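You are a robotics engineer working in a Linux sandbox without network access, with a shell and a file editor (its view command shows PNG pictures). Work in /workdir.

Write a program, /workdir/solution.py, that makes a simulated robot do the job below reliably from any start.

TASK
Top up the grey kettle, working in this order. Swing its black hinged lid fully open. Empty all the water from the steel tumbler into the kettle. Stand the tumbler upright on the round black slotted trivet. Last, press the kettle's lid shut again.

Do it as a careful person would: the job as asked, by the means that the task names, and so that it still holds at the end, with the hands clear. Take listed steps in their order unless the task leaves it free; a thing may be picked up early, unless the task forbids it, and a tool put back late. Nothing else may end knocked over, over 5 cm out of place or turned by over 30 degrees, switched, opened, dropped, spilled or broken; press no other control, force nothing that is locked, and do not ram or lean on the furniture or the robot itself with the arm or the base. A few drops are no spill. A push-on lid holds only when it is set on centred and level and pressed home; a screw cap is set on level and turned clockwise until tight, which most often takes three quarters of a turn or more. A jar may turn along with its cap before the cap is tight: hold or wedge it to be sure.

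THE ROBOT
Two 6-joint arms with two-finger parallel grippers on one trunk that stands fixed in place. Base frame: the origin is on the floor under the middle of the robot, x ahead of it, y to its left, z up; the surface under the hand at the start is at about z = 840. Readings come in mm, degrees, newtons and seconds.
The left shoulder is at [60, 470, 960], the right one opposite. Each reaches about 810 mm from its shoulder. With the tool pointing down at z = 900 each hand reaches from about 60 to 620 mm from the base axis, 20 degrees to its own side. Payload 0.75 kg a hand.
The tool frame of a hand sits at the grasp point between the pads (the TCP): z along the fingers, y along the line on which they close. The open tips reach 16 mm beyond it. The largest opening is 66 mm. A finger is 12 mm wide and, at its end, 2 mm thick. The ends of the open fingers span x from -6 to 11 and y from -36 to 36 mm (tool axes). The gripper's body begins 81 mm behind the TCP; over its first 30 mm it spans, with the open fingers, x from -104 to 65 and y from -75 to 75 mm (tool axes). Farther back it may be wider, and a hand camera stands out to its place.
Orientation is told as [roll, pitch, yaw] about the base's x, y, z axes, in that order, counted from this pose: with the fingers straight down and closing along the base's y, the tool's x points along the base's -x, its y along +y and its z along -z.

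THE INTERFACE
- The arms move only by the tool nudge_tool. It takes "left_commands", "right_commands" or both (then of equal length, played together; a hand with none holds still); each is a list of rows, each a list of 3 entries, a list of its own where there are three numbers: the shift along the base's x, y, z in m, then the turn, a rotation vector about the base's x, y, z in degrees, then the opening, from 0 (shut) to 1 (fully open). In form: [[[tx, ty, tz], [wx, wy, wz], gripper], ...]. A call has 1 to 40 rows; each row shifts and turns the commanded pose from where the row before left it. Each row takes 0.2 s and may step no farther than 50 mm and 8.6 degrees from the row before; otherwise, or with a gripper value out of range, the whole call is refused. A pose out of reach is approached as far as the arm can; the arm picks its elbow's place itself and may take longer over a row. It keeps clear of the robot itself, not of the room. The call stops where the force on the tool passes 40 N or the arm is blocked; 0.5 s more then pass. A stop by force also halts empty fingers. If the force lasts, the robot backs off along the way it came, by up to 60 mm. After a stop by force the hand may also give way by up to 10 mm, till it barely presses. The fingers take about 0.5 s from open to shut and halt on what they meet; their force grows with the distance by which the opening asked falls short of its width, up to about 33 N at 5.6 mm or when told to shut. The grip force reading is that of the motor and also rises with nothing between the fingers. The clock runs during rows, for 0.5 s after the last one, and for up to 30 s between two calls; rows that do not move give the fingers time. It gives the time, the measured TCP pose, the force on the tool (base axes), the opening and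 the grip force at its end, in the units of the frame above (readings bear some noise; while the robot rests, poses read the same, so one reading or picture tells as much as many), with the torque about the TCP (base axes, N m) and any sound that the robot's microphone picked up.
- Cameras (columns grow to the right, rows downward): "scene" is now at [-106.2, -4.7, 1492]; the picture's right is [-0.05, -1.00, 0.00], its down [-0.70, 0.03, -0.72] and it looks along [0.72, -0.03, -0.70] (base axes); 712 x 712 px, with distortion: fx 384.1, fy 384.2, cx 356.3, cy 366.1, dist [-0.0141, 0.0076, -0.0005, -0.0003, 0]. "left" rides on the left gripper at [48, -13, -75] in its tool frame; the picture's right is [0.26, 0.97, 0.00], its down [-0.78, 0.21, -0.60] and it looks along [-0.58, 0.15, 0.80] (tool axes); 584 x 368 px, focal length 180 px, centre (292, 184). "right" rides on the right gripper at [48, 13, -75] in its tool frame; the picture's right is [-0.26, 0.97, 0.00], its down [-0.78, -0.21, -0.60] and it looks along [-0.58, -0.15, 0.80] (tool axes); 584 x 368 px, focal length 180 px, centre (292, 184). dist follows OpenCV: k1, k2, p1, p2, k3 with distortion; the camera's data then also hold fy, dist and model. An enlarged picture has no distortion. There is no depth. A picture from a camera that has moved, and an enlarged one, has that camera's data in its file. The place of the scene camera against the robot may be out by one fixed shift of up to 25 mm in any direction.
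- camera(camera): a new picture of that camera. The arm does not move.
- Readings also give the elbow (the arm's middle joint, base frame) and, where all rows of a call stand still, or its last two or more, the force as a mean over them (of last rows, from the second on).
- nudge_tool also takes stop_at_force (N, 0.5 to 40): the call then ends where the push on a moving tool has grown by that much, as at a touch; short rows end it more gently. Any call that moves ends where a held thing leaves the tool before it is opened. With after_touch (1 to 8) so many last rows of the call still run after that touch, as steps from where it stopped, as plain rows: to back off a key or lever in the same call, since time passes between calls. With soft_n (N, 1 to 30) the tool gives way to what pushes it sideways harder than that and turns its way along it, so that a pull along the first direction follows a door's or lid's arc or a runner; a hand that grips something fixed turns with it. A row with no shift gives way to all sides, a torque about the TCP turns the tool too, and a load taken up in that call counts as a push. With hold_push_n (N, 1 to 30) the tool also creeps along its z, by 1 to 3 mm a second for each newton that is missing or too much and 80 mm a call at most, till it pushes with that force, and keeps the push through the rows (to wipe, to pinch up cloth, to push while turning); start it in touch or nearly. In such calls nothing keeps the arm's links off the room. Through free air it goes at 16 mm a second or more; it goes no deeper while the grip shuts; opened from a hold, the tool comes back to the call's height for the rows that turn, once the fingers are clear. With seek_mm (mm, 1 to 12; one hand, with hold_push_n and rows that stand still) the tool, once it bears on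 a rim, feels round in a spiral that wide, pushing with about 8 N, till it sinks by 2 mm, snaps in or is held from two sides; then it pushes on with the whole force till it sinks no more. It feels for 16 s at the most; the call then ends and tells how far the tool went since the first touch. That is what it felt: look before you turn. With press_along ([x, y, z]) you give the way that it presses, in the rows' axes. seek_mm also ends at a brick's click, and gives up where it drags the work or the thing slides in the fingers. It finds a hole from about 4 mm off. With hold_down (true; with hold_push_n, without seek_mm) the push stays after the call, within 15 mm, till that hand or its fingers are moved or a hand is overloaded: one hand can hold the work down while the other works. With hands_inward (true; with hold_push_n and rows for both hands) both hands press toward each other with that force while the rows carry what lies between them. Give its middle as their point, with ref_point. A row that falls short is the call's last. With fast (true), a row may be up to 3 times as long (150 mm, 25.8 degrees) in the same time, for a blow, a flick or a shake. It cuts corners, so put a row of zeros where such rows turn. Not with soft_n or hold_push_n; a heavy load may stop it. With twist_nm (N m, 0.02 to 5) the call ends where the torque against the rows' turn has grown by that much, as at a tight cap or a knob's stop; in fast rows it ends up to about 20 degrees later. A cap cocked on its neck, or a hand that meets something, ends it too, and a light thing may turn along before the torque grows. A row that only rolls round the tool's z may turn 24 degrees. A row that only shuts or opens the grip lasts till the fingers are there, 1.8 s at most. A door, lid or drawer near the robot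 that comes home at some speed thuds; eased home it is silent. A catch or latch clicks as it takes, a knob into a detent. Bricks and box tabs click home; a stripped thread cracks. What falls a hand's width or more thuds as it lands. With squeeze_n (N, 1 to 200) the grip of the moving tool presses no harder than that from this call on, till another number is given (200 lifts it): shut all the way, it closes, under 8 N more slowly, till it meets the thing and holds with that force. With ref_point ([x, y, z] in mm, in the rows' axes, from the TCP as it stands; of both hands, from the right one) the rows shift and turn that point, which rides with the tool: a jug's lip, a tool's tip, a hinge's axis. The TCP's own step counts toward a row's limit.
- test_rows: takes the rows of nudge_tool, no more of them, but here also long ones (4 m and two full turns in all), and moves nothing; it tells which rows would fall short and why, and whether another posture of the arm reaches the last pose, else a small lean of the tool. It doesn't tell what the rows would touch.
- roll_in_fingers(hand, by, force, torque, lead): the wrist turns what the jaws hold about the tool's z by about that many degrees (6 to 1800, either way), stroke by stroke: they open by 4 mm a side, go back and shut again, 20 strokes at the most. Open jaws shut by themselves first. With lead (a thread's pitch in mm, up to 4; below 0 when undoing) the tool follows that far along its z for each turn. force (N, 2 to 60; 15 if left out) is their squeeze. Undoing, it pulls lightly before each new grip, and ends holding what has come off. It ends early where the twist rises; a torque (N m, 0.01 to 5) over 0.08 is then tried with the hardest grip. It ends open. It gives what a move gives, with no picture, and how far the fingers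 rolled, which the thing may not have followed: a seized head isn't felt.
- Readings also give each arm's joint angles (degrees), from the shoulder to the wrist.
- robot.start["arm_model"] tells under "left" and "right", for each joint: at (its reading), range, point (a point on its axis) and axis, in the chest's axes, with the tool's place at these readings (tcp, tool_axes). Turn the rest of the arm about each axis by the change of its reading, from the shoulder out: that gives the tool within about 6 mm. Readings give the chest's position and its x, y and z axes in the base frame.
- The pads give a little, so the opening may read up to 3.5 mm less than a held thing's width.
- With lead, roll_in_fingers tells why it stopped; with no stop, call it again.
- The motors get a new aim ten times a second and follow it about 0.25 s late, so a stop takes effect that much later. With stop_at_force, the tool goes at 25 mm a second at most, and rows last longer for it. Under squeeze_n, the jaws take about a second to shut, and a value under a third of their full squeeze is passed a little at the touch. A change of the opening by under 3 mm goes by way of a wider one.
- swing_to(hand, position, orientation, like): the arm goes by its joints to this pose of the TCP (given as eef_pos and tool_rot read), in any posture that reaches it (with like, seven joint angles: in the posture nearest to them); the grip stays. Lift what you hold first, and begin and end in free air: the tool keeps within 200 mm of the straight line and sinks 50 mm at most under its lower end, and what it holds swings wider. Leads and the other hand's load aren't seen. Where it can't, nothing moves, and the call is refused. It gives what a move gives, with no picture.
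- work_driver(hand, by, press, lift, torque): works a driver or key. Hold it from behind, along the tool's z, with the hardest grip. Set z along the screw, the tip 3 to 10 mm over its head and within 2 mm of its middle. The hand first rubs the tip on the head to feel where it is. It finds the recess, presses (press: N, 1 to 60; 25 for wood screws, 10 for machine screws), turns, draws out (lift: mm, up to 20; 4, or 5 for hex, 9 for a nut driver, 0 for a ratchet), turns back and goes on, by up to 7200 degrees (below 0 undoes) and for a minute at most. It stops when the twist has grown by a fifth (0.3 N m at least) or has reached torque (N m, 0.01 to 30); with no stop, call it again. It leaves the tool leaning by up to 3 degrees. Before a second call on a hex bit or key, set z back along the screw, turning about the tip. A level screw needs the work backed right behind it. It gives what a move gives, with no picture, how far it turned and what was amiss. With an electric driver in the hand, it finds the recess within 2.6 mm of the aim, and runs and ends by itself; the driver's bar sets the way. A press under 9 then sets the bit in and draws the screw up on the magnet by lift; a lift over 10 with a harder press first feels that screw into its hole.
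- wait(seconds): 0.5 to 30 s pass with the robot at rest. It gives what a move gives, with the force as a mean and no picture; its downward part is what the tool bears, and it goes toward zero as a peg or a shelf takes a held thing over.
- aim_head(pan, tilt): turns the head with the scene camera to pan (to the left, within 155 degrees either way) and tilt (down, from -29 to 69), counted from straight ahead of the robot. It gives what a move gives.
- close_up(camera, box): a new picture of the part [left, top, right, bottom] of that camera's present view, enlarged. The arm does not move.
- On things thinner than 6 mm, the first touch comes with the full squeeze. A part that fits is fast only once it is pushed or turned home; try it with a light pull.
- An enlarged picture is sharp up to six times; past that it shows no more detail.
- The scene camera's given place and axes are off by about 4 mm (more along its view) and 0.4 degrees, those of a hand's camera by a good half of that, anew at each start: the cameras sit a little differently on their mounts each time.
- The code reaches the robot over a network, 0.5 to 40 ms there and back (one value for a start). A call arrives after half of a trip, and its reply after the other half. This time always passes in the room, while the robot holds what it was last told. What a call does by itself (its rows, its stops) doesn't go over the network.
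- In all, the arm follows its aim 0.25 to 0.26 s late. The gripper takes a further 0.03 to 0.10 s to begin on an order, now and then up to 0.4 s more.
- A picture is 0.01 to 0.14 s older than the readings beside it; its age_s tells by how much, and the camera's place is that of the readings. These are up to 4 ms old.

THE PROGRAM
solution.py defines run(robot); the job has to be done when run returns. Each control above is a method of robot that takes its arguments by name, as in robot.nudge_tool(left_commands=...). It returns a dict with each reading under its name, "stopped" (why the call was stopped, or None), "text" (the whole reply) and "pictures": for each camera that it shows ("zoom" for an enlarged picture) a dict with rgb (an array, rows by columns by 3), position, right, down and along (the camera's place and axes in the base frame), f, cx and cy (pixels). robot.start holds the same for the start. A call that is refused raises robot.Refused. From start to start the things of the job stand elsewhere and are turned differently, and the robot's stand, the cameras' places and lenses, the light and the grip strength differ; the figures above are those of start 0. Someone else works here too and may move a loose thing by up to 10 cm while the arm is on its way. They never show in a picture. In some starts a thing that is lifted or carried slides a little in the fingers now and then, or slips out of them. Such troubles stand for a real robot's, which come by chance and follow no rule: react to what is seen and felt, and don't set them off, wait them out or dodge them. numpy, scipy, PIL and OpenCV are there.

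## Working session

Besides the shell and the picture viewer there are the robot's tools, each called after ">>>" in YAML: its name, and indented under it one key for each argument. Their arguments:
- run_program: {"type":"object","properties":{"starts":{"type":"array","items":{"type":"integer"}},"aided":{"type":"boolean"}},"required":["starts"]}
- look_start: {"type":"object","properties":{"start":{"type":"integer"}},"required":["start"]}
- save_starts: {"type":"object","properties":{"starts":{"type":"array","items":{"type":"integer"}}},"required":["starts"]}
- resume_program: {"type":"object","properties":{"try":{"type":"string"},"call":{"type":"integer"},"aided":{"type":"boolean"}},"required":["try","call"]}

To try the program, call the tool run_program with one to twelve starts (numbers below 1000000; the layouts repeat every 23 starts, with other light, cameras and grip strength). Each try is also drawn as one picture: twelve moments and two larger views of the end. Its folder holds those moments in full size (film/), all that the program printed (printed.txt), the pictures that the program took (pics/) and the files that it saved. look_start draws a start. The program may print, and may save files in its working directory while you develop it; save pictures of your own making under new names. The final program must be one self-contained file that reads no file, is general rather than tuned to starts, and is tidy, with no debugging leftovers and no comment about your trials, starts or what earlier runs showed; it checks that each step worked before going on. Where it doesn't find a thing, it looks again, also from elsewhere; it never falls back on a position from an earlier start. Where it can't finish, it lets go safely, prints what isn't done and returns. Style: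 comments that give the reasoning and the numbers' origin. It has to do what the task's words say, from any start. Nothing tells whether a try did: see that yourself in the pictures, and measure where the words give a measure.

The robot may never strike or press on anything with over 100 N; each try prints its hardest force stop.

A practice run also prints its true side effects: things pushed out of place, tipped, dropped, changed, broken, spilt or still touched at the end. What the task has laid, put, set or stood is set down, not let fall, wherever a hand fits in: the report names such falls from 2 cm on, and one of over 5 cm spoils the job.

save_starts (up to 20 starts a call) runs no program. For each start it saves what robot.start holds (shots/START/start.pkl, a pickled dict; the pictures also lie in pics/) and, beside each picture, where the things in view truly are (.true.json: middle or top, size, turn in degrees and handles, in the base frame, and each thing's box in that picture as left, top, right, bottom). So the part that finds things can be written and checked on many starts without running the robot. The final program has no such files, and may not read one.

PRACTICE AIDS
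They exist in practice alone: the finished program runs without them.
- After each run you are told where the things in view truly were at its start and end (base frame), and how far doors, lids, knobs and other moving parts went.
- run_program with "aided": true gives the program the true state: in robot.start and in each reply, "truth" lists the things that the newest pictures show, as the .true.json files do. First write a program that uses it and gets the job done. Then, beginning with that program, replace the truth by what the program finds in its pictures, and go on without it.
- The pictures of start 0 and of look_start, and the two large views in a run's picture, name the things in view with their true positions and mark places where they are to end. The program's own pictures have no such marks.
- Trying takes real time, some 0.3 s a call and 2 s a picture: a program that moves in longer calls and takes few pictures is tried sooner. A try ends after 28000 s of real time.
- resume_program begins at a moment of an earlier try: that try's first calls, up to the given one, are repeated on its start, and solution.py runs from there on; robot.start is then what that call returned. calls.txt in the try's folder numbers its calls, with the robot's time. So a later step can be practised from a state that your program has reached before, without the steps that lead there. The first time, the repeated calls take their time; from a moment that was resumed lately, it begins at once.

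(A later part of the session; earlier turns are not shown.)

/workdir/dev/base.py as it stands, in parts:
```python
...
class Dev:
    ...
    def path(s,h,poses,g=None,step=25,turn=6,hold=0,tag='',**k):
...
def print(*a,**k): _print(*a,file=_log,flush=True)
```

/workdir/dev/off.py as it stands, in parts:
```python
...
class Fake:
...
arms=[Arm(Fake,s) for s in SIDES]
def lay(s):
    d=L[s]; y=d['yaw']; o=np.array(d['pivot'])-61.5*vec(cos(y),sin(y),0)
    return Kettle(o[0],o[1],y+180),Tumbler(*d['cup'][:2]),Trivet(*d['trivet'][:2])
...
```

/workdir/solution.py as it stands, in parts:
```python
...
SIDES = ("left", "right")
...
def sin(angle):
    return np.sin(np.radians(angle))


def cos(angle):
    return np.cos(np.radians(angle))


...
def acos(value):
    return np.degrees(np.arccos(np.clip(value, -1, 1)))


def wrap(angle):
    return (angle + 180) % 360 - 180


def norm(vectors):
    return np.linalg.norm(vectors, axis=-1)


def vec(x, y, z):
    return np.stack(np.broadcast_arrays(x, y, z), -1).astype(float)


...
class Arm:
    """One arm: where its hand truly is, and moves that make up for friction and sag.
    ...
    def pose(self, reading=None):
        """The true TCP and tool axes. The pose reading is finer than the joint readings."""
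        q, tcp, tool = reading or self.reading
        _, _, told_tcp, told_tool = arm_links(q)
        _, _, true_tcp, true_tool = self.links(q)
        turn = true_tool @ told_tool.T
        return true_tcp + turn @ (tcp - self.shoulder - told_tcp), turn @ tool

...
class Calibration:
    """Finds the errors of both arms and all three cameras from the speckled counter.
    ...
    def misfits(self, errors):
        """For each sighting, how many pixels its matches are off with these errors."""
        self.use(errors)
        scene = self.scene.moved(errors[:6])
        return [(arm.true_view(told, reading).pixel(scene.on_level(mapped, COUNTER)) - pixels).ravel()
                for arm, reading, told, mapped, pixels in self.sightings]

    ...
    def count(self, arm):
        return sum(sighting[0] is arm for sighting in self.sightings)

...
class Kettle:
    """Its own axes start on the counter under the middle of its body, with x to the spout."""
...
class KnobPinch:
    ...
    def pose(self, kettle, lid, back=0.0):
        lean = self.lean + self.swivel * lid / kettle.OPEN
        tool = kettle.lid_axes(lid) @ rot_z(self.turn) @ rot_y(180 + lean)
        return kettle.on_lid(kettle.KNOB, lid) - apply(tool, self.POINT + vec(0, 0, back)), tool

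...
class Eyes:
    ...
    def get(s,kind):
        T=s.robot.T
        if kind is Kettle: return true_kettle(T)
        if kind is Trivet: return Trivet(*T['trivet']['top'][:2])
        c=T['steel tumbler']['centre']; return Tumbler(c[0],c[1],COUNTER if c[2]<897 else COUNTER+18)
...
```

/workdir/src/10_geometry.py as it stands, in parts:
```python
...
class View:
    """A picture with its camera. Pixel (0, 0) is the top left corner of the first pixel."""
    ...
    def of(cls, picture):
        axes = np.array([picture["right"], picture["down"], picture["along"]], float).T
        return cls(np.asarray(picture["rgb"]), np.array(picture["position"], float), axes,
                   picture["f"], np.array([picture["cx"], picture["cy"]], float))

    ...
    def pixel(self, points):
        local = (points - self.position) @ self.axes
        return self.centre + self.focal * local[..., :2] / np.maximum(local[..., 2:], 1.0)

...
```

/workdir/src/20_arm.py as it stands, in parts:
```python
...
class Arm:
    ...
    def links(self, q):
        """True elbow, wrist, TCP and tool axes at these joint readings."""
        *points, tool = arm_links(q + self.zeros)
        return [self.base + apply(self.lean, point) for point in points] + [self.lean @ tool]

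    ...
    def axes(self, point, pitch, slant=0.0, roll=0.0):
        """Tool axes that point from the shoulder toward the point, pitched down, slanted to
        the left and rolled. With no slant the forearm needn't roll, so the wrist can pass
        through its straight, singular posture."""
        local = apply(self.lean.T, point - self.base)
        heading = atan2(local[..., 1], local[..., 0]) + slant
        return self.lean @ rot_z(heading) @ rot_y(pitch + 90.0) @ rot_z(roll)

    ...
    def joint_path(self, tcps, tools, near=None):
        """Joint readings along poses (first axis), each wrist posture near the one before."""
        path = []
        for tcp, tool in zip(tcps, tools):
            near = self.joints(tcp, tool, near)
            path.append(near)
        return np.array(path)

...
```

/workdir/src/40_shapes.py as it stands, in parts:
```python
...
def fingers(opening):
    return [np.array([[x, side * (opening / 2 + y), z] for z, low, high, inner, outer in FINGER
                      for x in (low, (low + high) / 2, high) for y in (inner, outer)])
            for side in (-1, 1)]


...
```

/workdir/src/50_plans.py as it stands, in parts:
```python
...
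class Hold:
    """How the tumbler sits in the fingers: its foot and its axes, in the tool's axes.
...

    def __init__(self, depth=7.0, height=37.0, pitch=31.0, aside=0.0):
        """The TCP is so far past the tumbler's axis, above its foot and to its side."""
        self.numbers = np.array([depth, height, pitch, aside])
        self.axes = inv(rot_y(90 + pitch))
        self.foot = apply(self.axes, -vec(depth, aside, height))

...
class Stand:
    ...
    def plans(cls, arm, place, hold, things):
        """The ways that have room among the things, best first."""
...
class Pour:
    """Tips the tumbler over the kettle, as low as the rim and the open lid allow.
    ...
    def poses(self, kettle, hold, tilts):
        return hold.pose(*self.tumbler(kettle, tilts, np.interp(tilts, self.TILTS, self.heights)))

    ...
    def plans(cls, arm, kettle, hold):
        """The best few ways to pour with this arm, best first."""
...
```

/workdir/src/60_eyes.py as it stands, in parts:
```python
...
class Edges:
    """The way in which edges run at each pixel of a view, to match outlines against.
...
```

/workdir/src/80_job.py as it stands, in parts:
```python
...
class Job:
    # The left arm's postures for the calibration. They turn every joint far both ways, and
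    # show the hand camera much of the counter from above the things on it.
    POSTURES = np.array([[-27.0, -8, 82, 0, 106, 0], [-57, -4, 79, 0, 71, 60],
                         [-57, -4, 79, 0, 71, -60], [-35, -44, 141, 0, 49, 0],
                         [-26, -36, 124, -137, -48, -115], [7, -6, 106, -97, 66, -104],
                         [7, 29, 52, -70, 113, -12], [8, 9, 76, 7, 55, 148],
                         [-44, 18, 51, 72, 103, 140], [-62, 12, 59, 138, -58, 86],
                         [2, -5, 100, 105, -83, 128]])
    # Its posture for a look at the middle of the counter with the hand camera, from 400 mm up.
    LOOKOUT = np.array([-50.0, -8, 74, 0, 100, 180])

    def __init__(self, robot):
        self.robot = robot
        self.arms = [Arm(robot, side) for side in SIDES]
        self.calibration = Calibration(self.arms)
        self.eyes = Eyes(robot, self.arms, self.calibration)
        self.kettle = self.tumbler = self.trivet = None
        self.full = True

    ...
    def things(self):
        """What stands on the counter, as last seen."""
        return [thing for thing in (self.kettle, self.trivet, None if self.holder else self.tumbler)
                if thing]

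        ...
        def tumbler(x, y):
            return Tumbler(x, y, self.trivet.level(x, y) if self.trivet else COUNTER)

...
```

```bash
cd /workdir && cat dev/off.py dev/p4.py dev/layouts.py dev/mont.py; ls runs; ls runs/021* | head -30
```

```text
import sys,glob,pickle,time
sys.path.insert(0,'/workdir/dev')
from layouts import L
exec(''.join(open(f).read() for f in sorted(glob.glob('/workdir/src/[1-8]*.py'))))
np.set_printoptions(precision=1,suppress=True,linewidth=200)
class Fake:
    start=pickle.load(open('/workdir/shots/0/start.pkl','rb'))
arms=[Arm(Fake,s) for s in SIDES]
def lay(s):
    d=L[s]; y=d['yaw']; o=np.array(d['pivot'])-61.5*vec(cos(y),sin(y),0)
    return Kettle(o[0],o[1],y+180),Tumbler(*d['cup'][:2]),Trivet(*d['trivet'][:2])
import json
def loadview(f,err=np.zeros(6)):
    p=json.load(open(f.replace('.png','.json'))); p['rgb']=cv2.imread(f)[...,::-1].copy(); return View.of(p).moved(np.array(err,float))
def chart(v,O,ex,ey,xr,yr,s=4,step=10,gain=1.5):
    xs=np.arange(xr[0],xr[1],1/s)+.5/s; ys=np.arange(yr[1],yr[0],-1/s)-.5/s
    X=np.array(O)+xs[None,:,None]*np.array(ex)+ys[:,None,None]*np.array(ey)
    im=v.sample(cv2.convertScaleAbs(v.rgb[...,::-1],alpha=gain),X)
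    for x in range(-400,400,step):
        for y in range(-400,400,step):
            u,w=int((x-xr[0])*s),int((yr[1]-y)*s); big=x%50==0 and y%50==0
            cv2.circle(im,(u,w),2 if big else 1,(0,0,255) if big else (0,255,0),-1)
            if big: cv2.putText(im,f'{x},{y}',(u+3,w-3),0,.4,(0,255,255),1)
    return im
exec(open('/workdir/dev/off.py').read())
H=Hold()
for s in range(23):
    K,C,T=lay(s); K.lid=82; t=time.time(); out=''
    for arm in arms:
        S=Stand.plans(arm,C.place,H,[K,T]); P=Pour.plans(arm,K,H); D=Stand.plans(arm,T.place+18*UP,H,[K])
        sl=lambda p:wrap(p.heading-bearing(arm,p.place))
        out+=f' | {arm.side[0]} '+(f'pick {S[0].cost:.1f} s{sl(S[0]):.0f}' if S else 'pick -')
        if P:
            p=P[0]; on=p.poses(K,H,p.TILTS); q=arm.joint_path(*on)
            out+=f' pour {p.cost:.1f} s{wrap(p.heading-bearing(arm,K.place)):.0f} a{p.way-p.heading:.0f} d{p.drift:.0f} aim{p.aim[0]:.0f},{p.aim[1]:.0f} h{p.heights[5]:.0f}-{p.heights[9]:.0f} e{q[:,2].min():.0f}'
        else: out+=' pour -'
        out+=(f' put {D[0].cost:.1f} s{sl(D[0]):.0f}' if D else ' put -')
        if S and P:
            q=arm.joints(*S[0].pose(H,0,55)); p,c=level_path(arm,q,H,on,[K,T]); out+=f' carry {c:.1f}'
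            if p is not None and D:
                p,c=level_path(arm,p[-1],H,D[0].pose(H,np.array([0,0,35,70,85.]),np.array([55,0,0,0,70.])),[K,T]); out+=f' {c:.1f}'
    print(s,round(time.time()-t,1),out)
import json,pickle,numpy as np
L={}
for s in range(23):
    t=json.load(open(f'/workdir/shots/{s}/pics/000_scene.true.json'))['things']
    d={}
    for o in t:
        if o['name']=='kettle lid': d['pivot']=o['pivot'];d['knob']=o['handles'][0];d['lid']=o['centre'];d['axis']=o['axis']
        if o['name']=='steel tumbler': d['cup']=o['centre']
        if o['name']=='kettle': d['kettle']=o['centre'];d['yaw']=o['yaw']
        if o['name']=='trivet' and 'top' in o: d['trivet']=o['top'];d['tyaw']=o['yaw']
    L[s]=d
if __name__=='__main__':
    for s,d in L.items():
        st=pickle.load(open(f'/workdir/shots/{s}/start.pkl','rb'))
        p=st['pictures']['scene']
        print(s,'lid',d['lid'][:2],'yaw',d['yaw'],'cup',d['cup'][:2],'triv',d['trivet'][:2],'cam',p['position'],p['f'],st['head pan, tilt'],st['left_eef_pos'],st['right_eef_pos'], np.round(np.linalg.norm(np.subtract(d['knob'],d['pivot'])[:2]),1))
import sys,cv2,numpy as np
def mont(files,out,cols=3,w=600,label=True):
    ims=[]
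    for f in files:
        im=cv2.imread(f) if isinstance(f,str) else f
        s=w/im.shape[1]; im=cv2.resize(im,None,fx=s,fy=s,interpolation=cv2.INTER_AREA if s<1 else cv2.INTER_CUBIC)
        if label and isinstance(f,str): cv2.putText(im,'/'.join(f.split('/')[-3::2]),(3,14),0,0.45,(0,255,255),1)
        ims.append(im)
    rows=[]
    for i in range(0,len(ims),cols):
        r=ims[i:i+cols]; h=max(a.shape[0] for a in r)
        row=np.zeros((h,w*cols,3),np.uint8)
        for j,a in enumerate(r): row[:a.shape[0],j*w:j*w+min(w,a.shape[1])]=a[:,:w]
        rows.append(row)
    cv2.imwrite(out,np.vstack(rows))
if __name__=='__main__':
    mont(sys.argv[4:],sys.argv[1],int(sys.argv[2]),int(sys.argv[3]))
003_start0
003_start15
003_start19
004_start0
004_start15
004_start19
005_start0
006_start0
007_start0
007_start3
008_start0
008_start5
009_start0
009_start1
010_start0
011_start0
012_start0
013_start11
014_start4
015_start4
016_start0
016_start8
017_start0
017_start1
017_start10
017_start11
017_start13
017_start14
017_start2
017_start3
017_start5
017_start6
017_start7
017_start9
018_start10
019_start11
019_start2
019_start6
019_start9
020_start11
020_start2
020_start6
020_start9
021_start11
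021_start12
021_start15
021_start16
021_start17
021_start18
021_start19
021_start20
021_start21
021_start22
021_start4
021_start9
runs/021_start11:
calls.txt
film
film.png
log.txt
pics
printed.txt
record.pkl
solution.py

runs/021_start12:
calls.txt
film
film.png
log.txt
pics
printed.txt
record.pkl
solution.py

runs/021_start15:
calls.txt
film
film.png
log.txt
pics
printed.txt
record.pkl
solution.py
```

```bash
cd /workdir && cat > dev/p8.py <<'E'
exec(open('/workdir/dev/off.py').read())
for s in (3,8,10,14,18,11,5):
    K,C,T=lay(s); K.lid=82; out=''
    for n in ((7,31,28),(7,35,28),(7,37,28),(7,37,31),(7,40,28)):
        H=Hold(*n); best_=[]
        low=((np.vstack(HAND_PARTS) - H.foot) @ H.axes)[:, 2].min()
        for arm in arms:
            P=Pour.plans(arm,K,H)
            if P: best_.append(P[0])
        p=min(best_,key=lambda p:p.cost); q=p.arm.joint_path(*p.poses(K,H,p.TILTS))
        out+=f' | {n[1:]} low{low:.0f} {p.arm.side[0]} {p.cost:.1f} h{p.heights[5]:.0f}-{p.heights[9]:.0f} e{q[:,2].min():.0f}'
    print(s,out,flush=True)
E
python3 dev/p8.py
```

```text
3  | (31, 28) low8 r 1.8 h59-53 e54 | (35, 28) low12 r 1.9 h57-48 e54 | (37, 28) low14 r 1.8 h86-82 e56 | (37, 31) low19 r 2.5 h66-105 e55 | (40, 28) low17 r 1.7 h57-50 e53
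8  | (31, 28) low8 l 6.4 h153-136 e50 | (35, 28) low12 l 6.3 h150-136 e50 | (37, 28) low14 l 6.3 h152-136 e49 | (37, 31) low19 l 6.9 h151-136 e46 | (40, 28) low17 l 6.4 h150-136 e49
10  | (31, 28) low8 l 1.7 h71-108 e70 | (35, 28) low12 l 1.7 h69-108 e69 | (37, 28) low14 l 1.6 h67-108 e69 | (37, 31) low19 l 1.2 h57-59 e67 | (40, 28) low17 l 1.6 h66-108 e69
14  | (31, 28) low8 l 4.2 h114-91 e53 | (35, 28) low12 l 4.4 h112-91 e53 | (37, 28) low14 l 4.5 h112-92 e52 | (37, 31) low19 l 5.1 h114-102 e50 | (40, 28) low17 l 4.8 h112-110 e52
18  | (31, 28) low8 l 6.9 h135-101 e42 | (35, 28) low12 l 7.2 h135-114 e42 | (37, 28) low14 l 7.5 h136-114 e40 | (37, 31) low19 l 9.2 h164-161 e40 | (40, 28) low17 l 7.7 h135-132 e40
11  | (31, 28) low8 l 0.9 h59-59 e91 | (35, 28) low12 l 0.9 h70-64 e102 | (37, 28) low14 l 0.9 h69-64 e102 | (37, 31) low19 l 0.9 h67-64 e100 | (40, 28) low17 l 0.9 h67-64 e101
5  | (31, 28) low8 r 1.6 h63-56 e65 | (35, 28) low12 r 1.5 h61-56 e64 | (37, 28) low14 r 1.5 h60-53 e64 | (37, 31) low19 r 1.7 h61-56 e60 | (40, 28) low17 r 1.5 h59-53 e63
```

```bash
cd /workdir && sed -i 's/height=37.0, pitch=31.0/height=36.0, pitch=28.0/' src/50_plans.py && cat > dev/p9.py <<'E'
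exec(open('/workdir/dev/off.py').read())
a=arms[0]
v=View.of(Fake.start['pictures']['left']); _,tcp0,tool0=a.reading
for q in ([-27,-8,82,0,106,0],[-57,-4,79,0,71,0],[-50,-8,74,0,100,0],[-60,-12,85,0,80,0],[-62,-10,85,0,85,-20],[-62,-10,85,0,75,-20],[-65,-15,95,0,70,0]):
    _,_,tcp,tool=a.links(np.array(q,float))
    w=View(v.rgb,tcp+tool@tool0.T@(v.position-tcp0),tool@tool0.T@v.axes,v.focal,v.centre)
    print(q,tcp,w.position,w.axes[:,2].round(2),[w.pixel(np.array(p,float)).round().tolist() for p in ([270,120,890],[430,120,890],[270,-100,890],[430,-100,890],[500,100,950],[620,220,950])])
E
python3 dev/p9.py
```

```text
[-27, -8, 82, 0, 106, 0] [ 332.3  331.2 1148.4] [ 284.6  341.8 1223.6] [ 0.6 -0.1 -0.8] [[154.0, 76.0], [204.0, 162.0], [43.0, 106.0], [114.0, 180.0], [200.0, 207.0], [272.0, 235.0]]
[-57, -4, 79, 0, 71, 0] [ 299.6  101.  1175.5] [ 245.   162.5 1211.5] [ 0.6 -0.7 -0.3] [[331.0, -144.0], [393.0, 24.0], [221.0, 37.0], [287.0, 98.0], [396.0, 95.0], [504.0, 107.0]]
[-50, -8, 74, 0, 100, 0] [ 278.3  209.8 1193.6] [ 227.7  251.  1255.2] [ 0.6 -0.5 -0.6] [[259.0, 65.0], [307.0, 130.0], [192.0, 125.0], [242.0, 166.0], [315.0, 170.0], [382.0, 181.0]]
[-60, -12, 85, 0, 80, 0] [ 246.7  146.6 1175.6] [ 197.9  206.5 1221.2] [ 0.6 -0.7 -0.5] [[315.0, 10.0], [370.0, 89.0], [239.0, 101.0], [291.0, 139.0], [379.0, 138.0], [468.0, 144.0]]
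[-62, -10, 85, 0, 85, -20] [ 231.2  148.  1155.8] [ 176.9  191.1 1212.7] [ 0.7 -0.5 -0.6] [[321.0, 66.0], [349.0, 142.0], [226.0, 113.0], [267.0, 163.0], [348.0, 185.0], [413.0, 208.0]]
[-62, -10, 85, 0, 75, -20] [ 246.   120.2 1170.5] [ 187.5  171.2 1215.6] [ 0.7 -0.6 -0.5] [[363.0, 6.0], [382.0, 108.0], [247.0, 71.0], [288.0, 130.0], [374.0, 157.0], [444.0, 186.0]]
[-65, -15, 95, 0, 70, 0] [ 218.6  129.9 1144.4] [ 174.2  196.  1185.9] [ 0.5 -0.8 -0.4] [[345.0, 13.0], [403.0, 91.0], [261.0, 111.0], [314.0, 144.0], [413.0, 143.0], [521.0, 146.0]]
```

```bash
cd /workdir && python3 - <<'E'
s=open('src/80_job.py').read()
s=s.replace('''    # Its posture for a look at the middle of the counter with the hand camera, from 400 mm up.
    LOOKOUT = np.array([-50.0, -8, 74, 0, 100, 180])
''','''    # Its posture for a look with the hand camera: the counter's middle shows beside the fingers.
    LOOKOUT = np.array([-57.0, -6, 80, 0, 73, 0])
''')
open('src/80_job.py','w').write(s)
E
cat > dev/trace.py <<'E'

# ---- development only
import pickle, sys, time, traceback
_log=open('log.txt','w') if __name__=='<run_path>' else sys.stdout
np.set_printoptions(precision=1,suppress=True,linewidth=200)
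def log(*a): print(*a,file=_log,flush=True)
def truth(t):
    T={}
    for o in t: T.setdefault(o['name'],{}).update(o)
    return T
def true_kettle(T):
    l=T['kettle lid']; y=T['kettle']['yaw']; h=vec(cos(y),sin(y),0); o=np.array(l['pivot'])-61.5*h
    return Kettle(o[0],o[1],y+180,l['now'])
class Spy:
    def __init__(s,robot): s.robot=robot; s.start=robot.start; s.Refused=robot.Refused; s.T=truth(robot.start.get('truth') or []); s.n=0; s.last=robot.start; s.pics=0
    def __getattr__(s,name):
        def call(**k):
            try: r=getattr(s.robot,name)(**k)
            except s.Refused as e:
                s.n+=1; log('   ! refused',s.n,name,str(e)[:150]); raise
            s.n+=1; T=truth(r.get('truth') or [])
            if 'left_eef_pos' in r: s.last=r
            if r.get('stopped') or r.get('heard'): log('   !',s.n,name,r.get('stopped'),r.get('heard'),r.get('left_force'),r.get('right_force'))
            for n in ('kettle','steel tumbler','trivet'):
                if n in T and 'centre' in T[n] and 'centre' in s.T.get(n,{}):
                    d=np.subtract(T[n]['centre'],s.T[n]['centre']); near=min(norm(np.subtract(s.last[a+'_eef_pos'],T[n]['centre'])) for a in SIDES)
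                    if norm(d)>3 and not(n=='steel tumbler' and near<45): log('   ! moved',s.n,name,n,d,'yaw',s.T[n]['yaw'],T[n]['yaw'],'nearest tcp',round(near),'t',r.get('time'))
            for n in T: s.T.setdefault(n,{}).update(T[n])
            return r
        return call
def tell(thing,T):
    if thing is None: return 'None'
    if isinstance(thing,Kettle):
        o=f'kettle {thing.place} h{thing.heading:.1f} lid{thing.lid:.1f}'
        if T: k=true_kettle(T); o+=f' (err {thing.place-k.place} h{wrap(thing.heading-k.heading):.1f} lid{k.lid:.1f})'
    elif isinstance(thing,Trivet):
        o=f'trivet {thing.place}'
        if T: o+=f" (err {thing.place[:2]-T['trivet']['top'][:2]})"
    else:
        o=f'cup {thing.place}'
        if T: o+=f" (err {thing.place+[0,0,48.5]-T['steel tumbler']['centre']} tilt {T['steel tumbler']['tilt']})"
    return o
def short(x):
    if hasattr(x,'cost'): return type(x).__name__+str({k:(v.side if k=='arm' else np.round(v,1).tolist()) for k,v in vars(x).items()})
    return x if isinstance(x,(str,bool)) else x.side if isinstance(x,Arm) else ''
def traced(name):
    f=getattr(Job,name)
    def g(self,*a,**k):
        t=time.process_time()
        if name not in('look','confirm','check_hold'): log('>',name,*[short(x) for x in a],'call',self.robot.n,'t',self.robot.last['time'])
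        try: r=f(self,*a,**k)
        except Exception as e:
            log('<!',name,'raised',repr(e),'call',self.robot.n); raise
        T=self.robot.T
        if name=='look': log('  look',self.robot.n,*[tell(x,T) for x in self.things()],'cpu',round(time.process_time()-t,1))
        elif name=='confirm': log('  confirm',self.robot.n,short(a[1]) if a[1:] else '',tell(getattr(self,a[0]),T))
        elif name=='check_hold':
            arm=a[0]; c=arm.hold.tumbler(*arm.pose()); o=''
            if T: u=T['steel tumbler']; o=f"err {c.axes.T@(c.place+c.axes@[0,0,48.5]-u['centre'])} true tilt {u['tilt']}"
            log('  hold',self.robot.n,arm.hold.numbers,'open',arm.opening,'tilt',round(acos(c.axes[2,2]),1),o)
        elif name in('lower','fetch'): log('< ',name,short(r))
        return r
    setattr(Job,name,g)
for n in 'calibrate look confirm check_hold swing_by_knob swing_by_edge shut_lid lower pick_up put_down set_aside fetch empty_tumbler withdraw'.split(): traced(n)
_follow=Arm.follow
def follow(self,path,*a,**k):
    r=_follow(self,path,*a,**k); d=self.q-path[-1]; e=self.pose()[0]-self.links(np.asarray(path[-1]))[2]
    if abs(d).max()>4 or norm(e)>10: log('   ! off the path',self.side,'q',self.q,'meant',path[-1],'tcp error',e,'call',self.robot.n)
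    return r
Arm.follow=follow
_solve=Calibration.solve
def solve(self):
    n=len(self.sightings); _solve(self); log('   sightings',n,[self.count(a) for a in self.arms],'worst misfit',max(round(float(np.median(abs(m))),2) for m in self.misfits(self.errors)))
    log('   errors',np.round(self.errors,2).tolist())
Calibration.solve=solve
_quality=Edges.quality
def quality(self,thing):
    q=_quality(self,thing); log('      q',type(thing).__name__,thing.place,None if q is None else round(float(q),2),'hand' if self.view.position[0]>0 else ''); return q
Edges.quality=quality
_run=run
def run(robot):
    spy=Spy(robot)
    try: _run(spy)
    except Exception: log(traceback.format_exc()); raise
    log('END calls',spy.n,'t',spy.last['time'])
E
cat > dev/mk.sh <<'E'
#!/bin/bash
cd /workdir; cat src/[0-8]*.py dev/trace.py $1 > solution.py; python3 -m py_compile solution.py
E
dev/mk.sh; wc -l solution.py
```

```text
1911 solution.py
```

>>> run_program:
  starts: [0,11]
  aided: true

```text
start 0: the program ran to its end; ended at 324 s after 333 calls; force stops 0; side effects: none; picture: runs/022_start0/film.png
truly, at the start (base frame, mm): kettle lid middle [444.0, 23.0, 1039.0], turned to -0.0 degrees (shut 0.0, open 82.0); steel tumbler middle [264.0, 50.0, 888.0], turned -94.0 degrees; kettle middle [440.0, 51.0, 938.0], turned 99.0 degrees; trivet top [470.0, -235.0, 858.0], turned 88.0 degrees; trivet middle [470.0, -235.0, 849.0], turned 88.0 degrees; water bowl middle [620.0, 400.0, 872.0], turned -90.0 degrees
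truly, at the end (base frame, mm): kettle lid middle [435.0, 73.0, 1096.0], turned to 81.9 degrees (shut 0.0, open 82.0); steel tumbler middle [471.0, -236.0, 906.0], turned -132.0 degrees; kettle middle [439.0, 52.0, 938.0], turned 100.0 degrees; trivet top [470.0, -235.0, 858.0], turned 88.0 degrees; trivet middle [470.0, -235.0, 849.0], turned 88.0 degrees; water bowl middle [620.0, 400.0, 872.0], turned -90.0 degrees; small steel bowl middle [580.0, 650.0, 858.0], turned -90.0 degrees
truly, parts that move: kettle lid turns from 0 (shut) to 82 (open) degrees: -0 at the start, -0 to 82 on the way, 81.9 at the end; kettle switch turns from 0 (shut) to 14 (open) degrees: -0 at the start, -0 to -0 on the way, 0 at the end; top drawer slides from 0 (shut) to 465 (open) mm: 0 at the start, 0 to 0 on the way, 0 at the end; gas cock turns from 0 (shut) to 90 (open) degrees: -0 at the start, -0 to -0 on the way, -0 at the end; right burner knob turns from 0 (shut) to 170 (open) degrees: 0 at the start, 0 to 0 on the way, 0 at the end; second drawer slides from 0 (shut) to 465 (open) mm: 0 at the start, 0 to 0 on the way, 0 at the end
Setback: not found: trivet
Setback: not found: trivet
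Setback: not found: trivet
Setback: not found: trivet
Setback: not found: trivet
Setback: not found: trivet
Stopped: too many setbacks. Not done: standing the tumbler on the trivet, pressing the lid shut

start 11: the program ran to its end; ended at 308 s after 240 calls; force stops 0; side effects: none; picture: runs/022_start11/film.png
truly, at the start (base frame, mm): kettle lid middle [524.0, 223.0, 1039.0], turned to -0.0 degrees (shut 0.0, open 82.0); steel tumbler middle [268.0, 110.0, 888.0], turned 104.0 degrees; kettle middle [551.0, 215.0, 938.0], turned -15.0 degrees; trivet top [460.0, -130.0, 858.0], turned -90.0 degrees; water bowl middle [620.0, 450.0, 872.0], turned -90.0 degrees
truly, at the end (base frame, mm): kettle lid middle [524.0, 222.0, 1039.0], turned to -0.0 degrees (shut 0.0, open 82.0); steel tumbler middle [462.0, -131.0, 906.0], turned 144.0 degrees; kettle middle [550.0, 214.0, 938.0], turned -16.0 degrees; trivet top [460.0, -130.0, 858.0], turned -90.0 degrees; water bowl middle [620.0, 450.0, 872.0], turned -90.0 degrees
truly, parts that move: kettle lid turns from 0 (shut) to 82 (open) degrees: -0 at the start, -0 to 82 on the way, -0 at the end; kettle switch turns from 0 (shut) to 14 (open) degrees: -0 at the start, -0 to -0 on the way, 0 at the end; top drawer slides from 0 (shut) to 465 (open) mm: 0 at the start, 0 to 0 on the way, 0 at the end; gas cock turns from 0 (shut) to 90 (open) degrees: -0 at the start, -0 to -0 on the way, -0 at the end; second drawer slides from 0 (shut) to 465 (open) mm: 0 at the start, 0 to 0 on the way, 0 at the end
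Done.
```

```bash
cd /workdir && cut -c1-260 runs/022_start0/log.txt | head -120
```

```text
> calibrate call 0 t 0.0
      q Kettle [448.4  25.  840. ] 0.55 
      q Trivet [ 471.9 -232.2  840. ] 0.62 
      q Tumbler [265.4  55.  840. ] 0.48 
  look 5 kettle [448.4  25.  840. ] h279.3 lid1.4 (err [3.8 4.7 0. ] h0.3 lid-0.0) trivet [ 471.9 -232.2  840. ] (err [1.9 2.8]) cup [265.4  55.  840. ] (err [1.4 5.  0.5] tilt 0) cpu 1.6
   sightings 22 [11, 11] worst misfit 0.17
   errors [2.3, -2.88, -5.79, -0.05, -0.13, -0.17, -1.31, 0.84, -0.68, 3.47, -0.97, 0.97, 0.23, -0.43, -1.36, -0.9, 0.65, 1.05, -0.5, -1.38, -0.04, -0.3, 0.05, -0.03, -0.61, 0.35, -0.59, -0.69, -2.55, -0.08, 0.26, 0.99, 1.36, 0.03, -0.71, -0.53, -0.93, -0.34, 
      q Kettle [448.5  19.5 840. ] 0.59 
      q Trivet [ 471.5 -235.8  840. ] 0.66 
      q Tumbler [266.2  50.  840. ] 0.55 
  look 104 kettle [448.5  19.5 840. ] h279.3 lid0.1 (err [ 3.9 -0.8  0. ] h0.3 lid-0.0) trivet [ 471.5 -235.8  840. ] (err [ 1.5 -0.8]) cup [266.2  50.  840. ] (err [2.2 0.  0.5] tilt 0) cpu 1.5
> swing_by_knob KnobPinch{'arm': 'left', 'turn': 260.0, 'lean': 60.0, 'swivel': 0.0, 'cost': 1.1} False call 104 t 119.7
      q Kettle [448.2  18.8 840. ] None 
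      q Kettle [447.7  18.8 840.8] 0.71 hand
  confirm 110 left kettle [447.7  18.8 840.8] h279.3 lid0.1 (err [ 3.1 -1.5  0.8] h0.3 lid-0.0)
      q Kettle [448.2  20.3 840. ] 0.51 
      q Trivet [ 471.5 -235.8  840. ] 0.66 
      q Tumbler [266.2  50.  840. ] 0.55 
  look 130 kettle [448.2  20.3 840. ] h280.0 lid82.1 (err [ 3.5 -1.1  0. ] h0.0 lid82.0) trivet [ 471.5 -235.8  840. ] (err [ 1.5 -0.8]) cup [266.2  50.  840. ] (err [2.2 0.  0.5] tilt 0) cpu 1.5
> empty_tumbler call 130 t 158.7
> fetch   call 130 t 158.7
> pick_up Stand{'arm': 'right', 'place': [266.2, 50.0, 840.0], 'heading': 68.5, 'cost': 0.0} call 130 t 158.7
      q Tumbler [266.5  50.  840. ] 0.55 
  confirm 135  cup [266.5  50.  840. ] (err [2.5 0.  0.5] tilt 0)
      q Tumbler [266.5  50.  840. ] 0.54 
      q Tumbler [267.6  50.  840. ] 0.86 hand
  confirm 142 right cup [267.6  50.  840. ] (err [3.6 0.  0.5] tilt 0)
      q Tumbler [267.1  51.6 893.7] 0.52 
  hold 148 [ 5.6 38.1 28.4  0. ] open 54.6 tilt 0.5 err [ 1.7 -3.7 -1.8] true tilt 0
<  fetch Pour{'arm': 'right', 'heading': 31.7, 'way': 121.7, 'drift': 0.0, 'aim': [6.0, 0.0, 0.0], 'heights': [114.0, 109.5, 101.0, 83.4, 71.2, 66.6, 72.0, 85.2, 96.2, 108.0, 120.2, 132.4], 'cost': 1.6}
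      q Tumbler [ 447.9  -64.3 1054.7] 0.65 
  hold 150 [ 6.1 35.5 28.7  0. ] open 54.6 tilt 0.3 err [ 2.2 -2.   0.2] true tilt 1
      q Kettle [448.2  20.3 840. ] 0.51 
  confirm 151  kettle [448.2  20.3 840. ] h280.0 lid82.1 (err [ 3.5 -1.1  0. ] h0.0 lid82.0)
      q Tumbler [ 504.4  -73.  1066.4] 0.59 
  hold 153 [ 6.  35.2 28.7 -0.7] open 54.6 tilt 44.7 err [ 2.1 -2.2 -0.8] true tilt 44
      q Kettle [448.2  20.3 840. ] 0.51 
  confirm 154  kettle [448.2  20.3 840. ] h280.0 lid82.1 (err [ 3.5 -1.1  0. ] h0.0 lid82.0)
      q Tumbler [ 498.3  -64.4 1237.1] 0.54 
  hold 163 [ 5.6 34.5 28.7 -0.7] open 54.4 tilt 107.9 err [ 2.2  0.7 -2.5] true tilt 108
> fetch   call 164 t 218.2
<  fetch Stand{'arm': 'right', 'place': [471.5, -235.8, 858.0], 'heading': 29.6, 'cost': 0.0}
> put_down Stand{'arm': 'right', 'place': [471.5, -235.8, 858.0], 'heading': 29.6, 'cost': 0.0} call 164 t 218.2
      q Tumbler [ 469.5 -239.   915.8] 0.58 
  hold 166 [ 8.7 30.5 26.7  0.2] open 53.2 tilt 1.9 err [ 1.  -1.8  0.3] true tilt 2
      q Trivet [ 471.5 -235.8  840. ] 0.69 
  confirm 167  trivet [ 471.5 -235.8  840. ] (err [ 1.5 -0.8])
> lower right  call 167 t 222.9
<  lower True
      q Kettle [448.3  20.3 840. ] 0.51 
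      q Tumbler [ 473.  -236.9  858. ] 0.52 
<! look raised Setback('not found: trivet') call 206
<! put_down raised Setback('not found: trivet') call 206
      q Kettle [448.3  20.3 840. ] 0.51 
      q Tumbler [ 473.  -236.9  858. ] 0.52 
<! look raised Setback('not found: trivet') call 231
      q Kettle [448.3  20.3 840. ] 0.51 
      q Tumbler [ 473.  -236.9  858. ] 0.52 
<! look raised Setback('not found: trivet') call 256
      q Kettle [448.3  20.3 840. ] 0.51 
      q Tumbler [ 473.  -236.9  858. ] 0.52 
<! look raised Setback('not found: trivet') call 282
      q Kettle [448.3  20.3 840. ] 0.51 
      q Tumbler [ 473.  -236.9  858. ] 0.52 
<! look raised Setback('not found: trivet') call 307
      q Kettle [448.3  20.3 840. ] 0.51 
      q Tumbler [ 473.  -236.9  858. ] 0.52 
<! look raised Setback('not found: trivet') call 333
> withdraw call 333 t 323.8
END calls 333 t 323.8
```

```bash
cd /workdir && grep -v '^      q' runs/022_start11/log.txt | cut -c1-330; ls runs/022_start0/pics | tail -150 | head -60 | tr '\n' ' '
```

```text
> calibrate call 0 t 0.0
  look 10 kettle [532.6 220.4 840. ] h163.8 lid2.2 (err [12.  -2.5  0. ] h-1.2 lid-0.0) trivet [ 468.1 -137.3  840. ] (err [ 8.1 -7.3]) cup [276.8 107.9 840. ] (err [ 8.8 -2.1  0.5] tilt 0) cpu 2.0
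   sightings 22 [11, 11] worst misfit 0.31
   errors [-0.33, 2.05, -8.71, -0.05, -0.15, 0.63, 1.02, -0.32, 0.23, -1.72, 0.55, -0.61, -0.2, 0.41, 3.4, 0.96, 1.15, -0.52, 0.21, 3.61, 0.24, 0.1, -0.05, 1.22, 0.26, -0.69, -2.42, -1.86, 1.16, -0.35, 0.17, -3.35, -1.29, 1.78, -1.04, 2.01, -0.71, 0.17, -0.01, -0.11]
  look 112 kettle [525.4 226.9 840. ] h165.5 lid0.2 (err [4.8 4.  0. ] h0.5 lid-0.0) trivet [ 465.8 -128.1  840. ] (err [5.8 1.9]) cup [271.8 111.5 840. ] (err [3.8 1.5 0.5] tilt 0) cpu 1.5
> swing_by_edge FingerLift{'arm': 'left', 'side': 1.0, 'turn': 0.0, 'swerve': 0.0, 'cost': 4.0} False call 112 t 123.2
  confirm 116 left kettle [525.4 225.7 840.5] h165.5 lid0.2 (err [4.8 2.8 0.5] h0.5 lid-0.0)
   ! off the path left q [-36.4   1.3  98.4  26.6  38.   56.3] meant [-36.2   0.8  98.   27.6  37.2  55.8] tcp error [ -3.6  -1.  -10.1] call 127
   ! off the path left q [-37.4  -1.1 103.2  60.7  23.5  25.3] meant [-37.2  -1.7 102.7  61.7  22.9  24.7] tcp error [ -0.9  -0.9 -11.5] call 130
   ! off the path left q [-37.    0.4 101.2  69.4  22.1  17.4] meant [-36.6  -0.3 100.9  70.2  21.2  17.2] tcp error [ -0.6  -0.8 -11. ] call 131
   ! off the path left q [-35.8   3.5  97.5  75.1  20.1  12.7] meant [-35.6   2.9  96.9  75.8  19.8  12.6] tcp error [ -0.1  -1.1 -11.6] call 132
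   ! off the path left q [-35.6   4.3  96.2  73.8  20.   14.1] meant [-35.3   3.8  95.5  74.3  19.6  14.2] tcp error [ -1.   -1.6 -11.9] call 133
   ! off the path left q [-35.4   5.1  95.2  72.6  19.9  15.5] meant [-35.1   4.5  94.5  73.2  19.5  15.3] tcp error [ -1.2  -2.1 -12.3] call 134
  look 142 kettle [523.7 226.5 840. ] h165.0 lid81.8 (err [3.8 3.5 0. ] h1.0 lid81.8) trivet [ 465.8 -128.1  840. ] (err [5.8 1.9]) cup [271.8 111.5 840. ] (err [3.8 1.5 0.5] tilt 0) cpu 1.6
> empty_tumbler call 142 t 166.1
> fetch   call 142 t 166.1
> pick_up Stand{'arm': 'left', 'place': [271.8, 111.5, 840.0], 'heading': -96.0, 'cost': 0.6} call 142 t 166.1
  confirm 146  cup [271.8 111.5 840. ] (err [3.8 1.5 0.5] tilt 0)
  confirm 151 left cup [271.8 110.3 840.8] (err [3.8 0.3 1.3] tilt 0)
  hold 156 [ 7. 36. 28.  0.] open 54.5 tilt 0.2 err [-1.6  4.1  0.6] true tilt 0
<  fetch Pour{'arm': 'left', 'heading': -48.1, 'way': 41.9, 'drift': 0.0, 'aim': [6.0, 0.0, 0.0], 'heights': [114.0, 109.5, 97.2, 79.6, 73.8, 69.2, 61.3, 57.7, 55.8, 63.9, 78.3, 92.7], 'cost': 1.2}
  hold 158 [ 7.3 35.  28.   0.2] open 54.5 tilt 0.3 err [0.6 4.9 0.9] true tilt 0
  confirm 159  kettle [524.  226.5 840. ] h165.0 lid81.8 (err [4.1 3.5 0. ] h1.0 lid81.8)
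  hold 161 [ 6.6 35.  28.4  0.2] open 54.5 tilt 44.9 err [0.7 3.5 5.1] true tilt 45
  confirm 162  kettle [524.  226.5 840. ] h165.0 lid81.8 (err [4.1 3.5 0. ] h1.0 lid81.8)
  hold 167 [ 6.6 34.7 29.1  0.6] open 54.5 tilt 107.9 err [ 0.8 -1.7  5.6] true tilt 108
> fetch   call 168 t 218.1
<  fetch Stand{'arm': 'left', 'place': [465.8, -128.1, 858.0], 'heading': -56.2, 'cost': 0.4}
> put_down Stand{'arm': 'left', 'place': [465.8, -128.1, 858.0], 'heading': -56.2, 'cost': 0.4} call 168 t 218.1
  hold 170 [ 6.9 35.4 28.1  0.6] open 54.5 tilt 1.2 err [1.3 6.1 1.5] true tilt 1
  confirm 171  trivet [ 465.5 -128.1  840. ] (err [5.5 1.9])
> lower left  call 171 t 224.3
<  lower True
   ! off the path left q [-57.2  29.1  86.7   6.4   0.6  -4. ] meant [-57.3  29.7  87.2   1.6   0.7   1.1] tcp error [ 1.7 -1.2 10.4] call 181
  look 189 kettle [523.7 226.5 840. ] h165.0 lid81.9 (err [3.8 3.5 0. ] h1.0 lid81.8) trivet [ 465.8 -128.1  840. ] (err [5.8 1.9]) cup [ 468.9 -128.5  858. ] (err [6.9 2.5 0.5] tilt 0) cpu 1.5
> shut_lid call 189 t 245.1
> swing_by_edge FingerLift{'arm': 'left', 'side': -1.0, 'turn': 0.0, 'swerve': 0.0, 'cost': 4.1} True call 189 t 245.1
  confirm 193 left kettle [523.7 226.5 840. ] h165.0 lid81.9 (err [3.8 3.5 0. ] h1.0 lid81.8)
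   ! 214 nudge_tool None click [-14.0, 9.2, -12.0] [0.9, 0.9, 0.3]
  look 220 kettle [524.6 226.5 840. ] h165.1 lid0.2 (err [4.7 3.5 0. ] h1.1 lid-0.0) trivet [ 465.8 -128.1  840. ] (err [5.8 1.9]) cup [ 468.9 -128.5  858. ] (err [6.9 2.5 0.5] tilt 0) cpu 1.4
  confirm 224  kettle [524.6 226.5 840. ] h165.1 lid0.2 (err [4.7 3.5 0. ] h1.1 lid-0.0)
> lower left  call 224 t 292.0
<  lower True
  look 240 kettle [524.6 226.5 840. ] h165.1 lid0.2 (err [4.7 3.5 0. ] h1.1 lid-0.0) trivet [ 465.8 -128.1  840. ] (err [5.8 1.9]) cup [ 468.9 -128.5  858. ] (err [6.9 2.5 0.5] tilt 0) cpu 1.5
END calls 240 t 306.2
251_zoom.json 251_zoom.png 252_zoom.json 252_zoom.png 257_right.json 257_right.png 258_zoom.json 258_zoom.png 259_zoom.json 259_zoom.png 260_zoom.json 260_zoom.png 261_zoom.json 261_zoom.png 265_zoom.json 265_zoom.png 266_zoom.json 266_zoom.png 267_zoom.json 267_zoom.png 268_zoom.json 268_zoom.png 269_zoom.json 269_zoom.png 270_zoom.json 270_zoom.png 271_zoom.json 271_zoom.png 274_left.json 274_left.png 275_zoom.json 275_zoom.png 276_zoom.json 276_zoom.png 277_zoom.json 277_zoom.png 278_zoom.json 278_zoom.png 283_right.json 283_right.png 284_zoom.json 284_zoom.png 285_zoom.json 285_zoom.png 286_zoom.json 286_zoom.png 287_zoom.json 287_zoom.png 290_zoom.json 290_zoom.png 291_zoom.json 291_zoom.png 292_zoom.json 292_zoom.png 293_zoom.json 293_zoom.png 294_zoom.json 294_zoom.png 295_zoom.json 295_zoom.png 
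```

View /workdir/runs/022_start0/film.png

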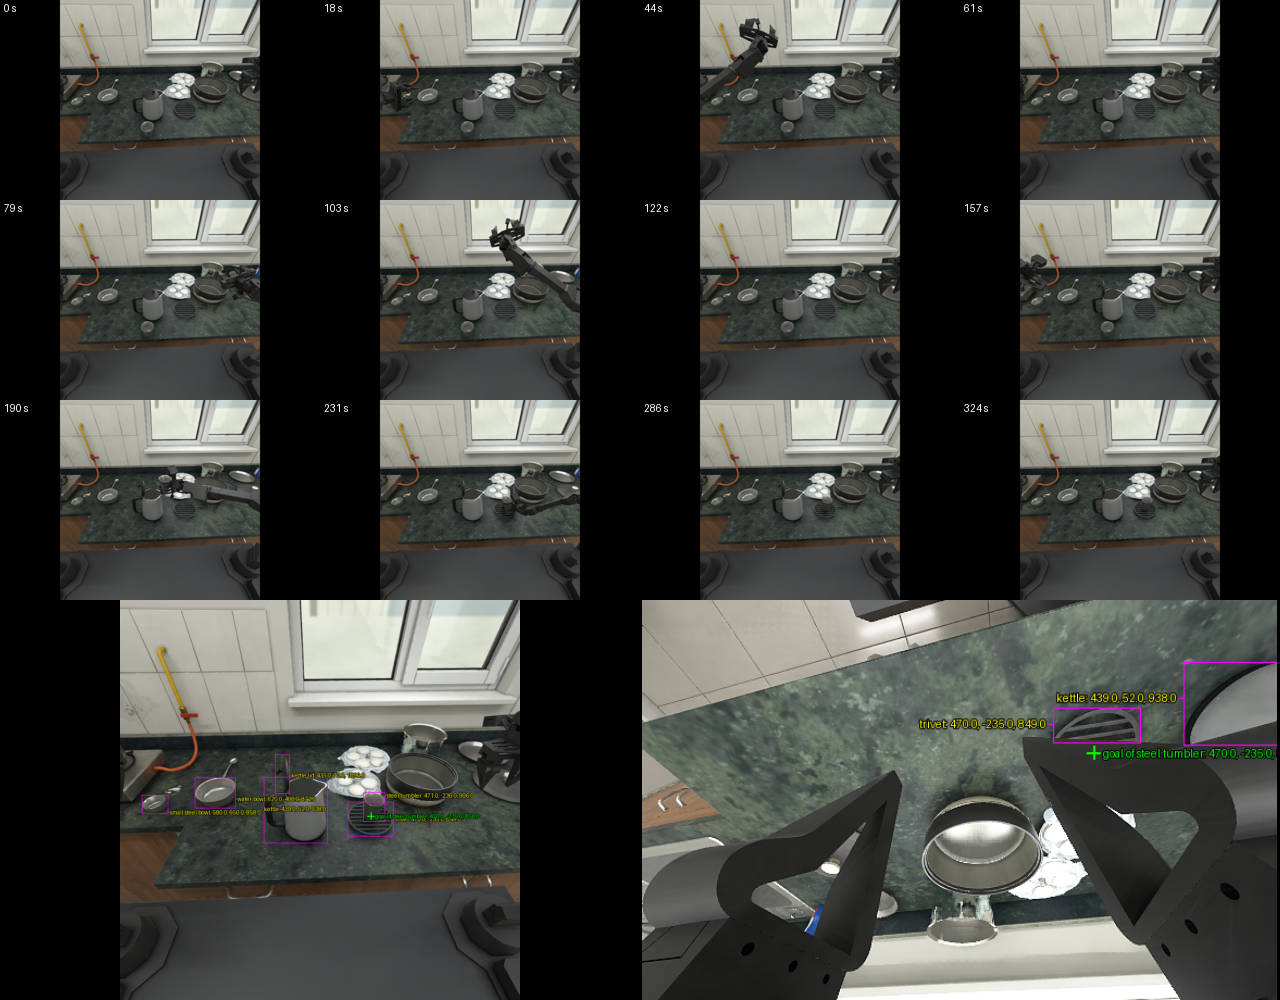

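```bash
cd /workdir && python3 dev/mont.py dev/a.png 4 400 $(ls runs/022_start0/pics/*.png | awk -F/ '{n=substr($4,1,3)+0; if(n>=184 && n<=203) print}' | head -12); ls runs/022_start0/pics/*.png | awk -F/ '{n=substr($4,1,3)+0; if(n>=180 && n<=207) printf $4" "}'
```

```text
180_zoom.png 181_zoom.png 191_zoom.png 195_zoom.png 196_zoom.png 
```

View /workdir/dev/a.png

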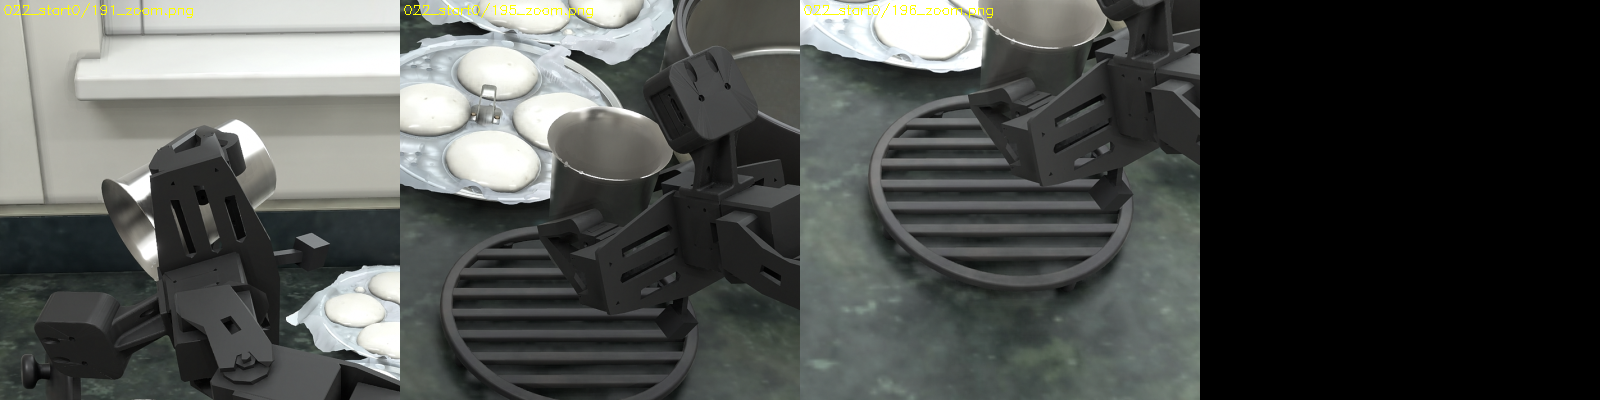

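```bash
cd /workdir && ls runs/022_start0/pics/*.png | awk -F/ '{n=substr($4,1,3)+0; if(n>=205 && n<=250) printf $4" "}'; python3 dev/mont.py dev/a.png 4 400 $(ls runs/022_start0/pics/*.png | awk -F/ '{n=substr($4,1,3)+0; if(n>=205) print}' | head -12)
```

```text
213_zoom.png 214_zoom.png 215_zoom.png 216_zoom.png 217_zoom.png 218_zoom.png 219_zoom.png 222_left.png 223_zoom.png 224_zoom.png 225_zoom.png 226_zoom.png 231_right.png 232_zoom.png 233_zoom.png 234_zoom.png 235_zoom.png 239_zoom.png 240_zoom.png 241_zoom.png 242_zoom.png 243_zoom.png 244_zoom.png 245_zoom.png 248_left.png 249_zoom.png 250_zoom.png 
```

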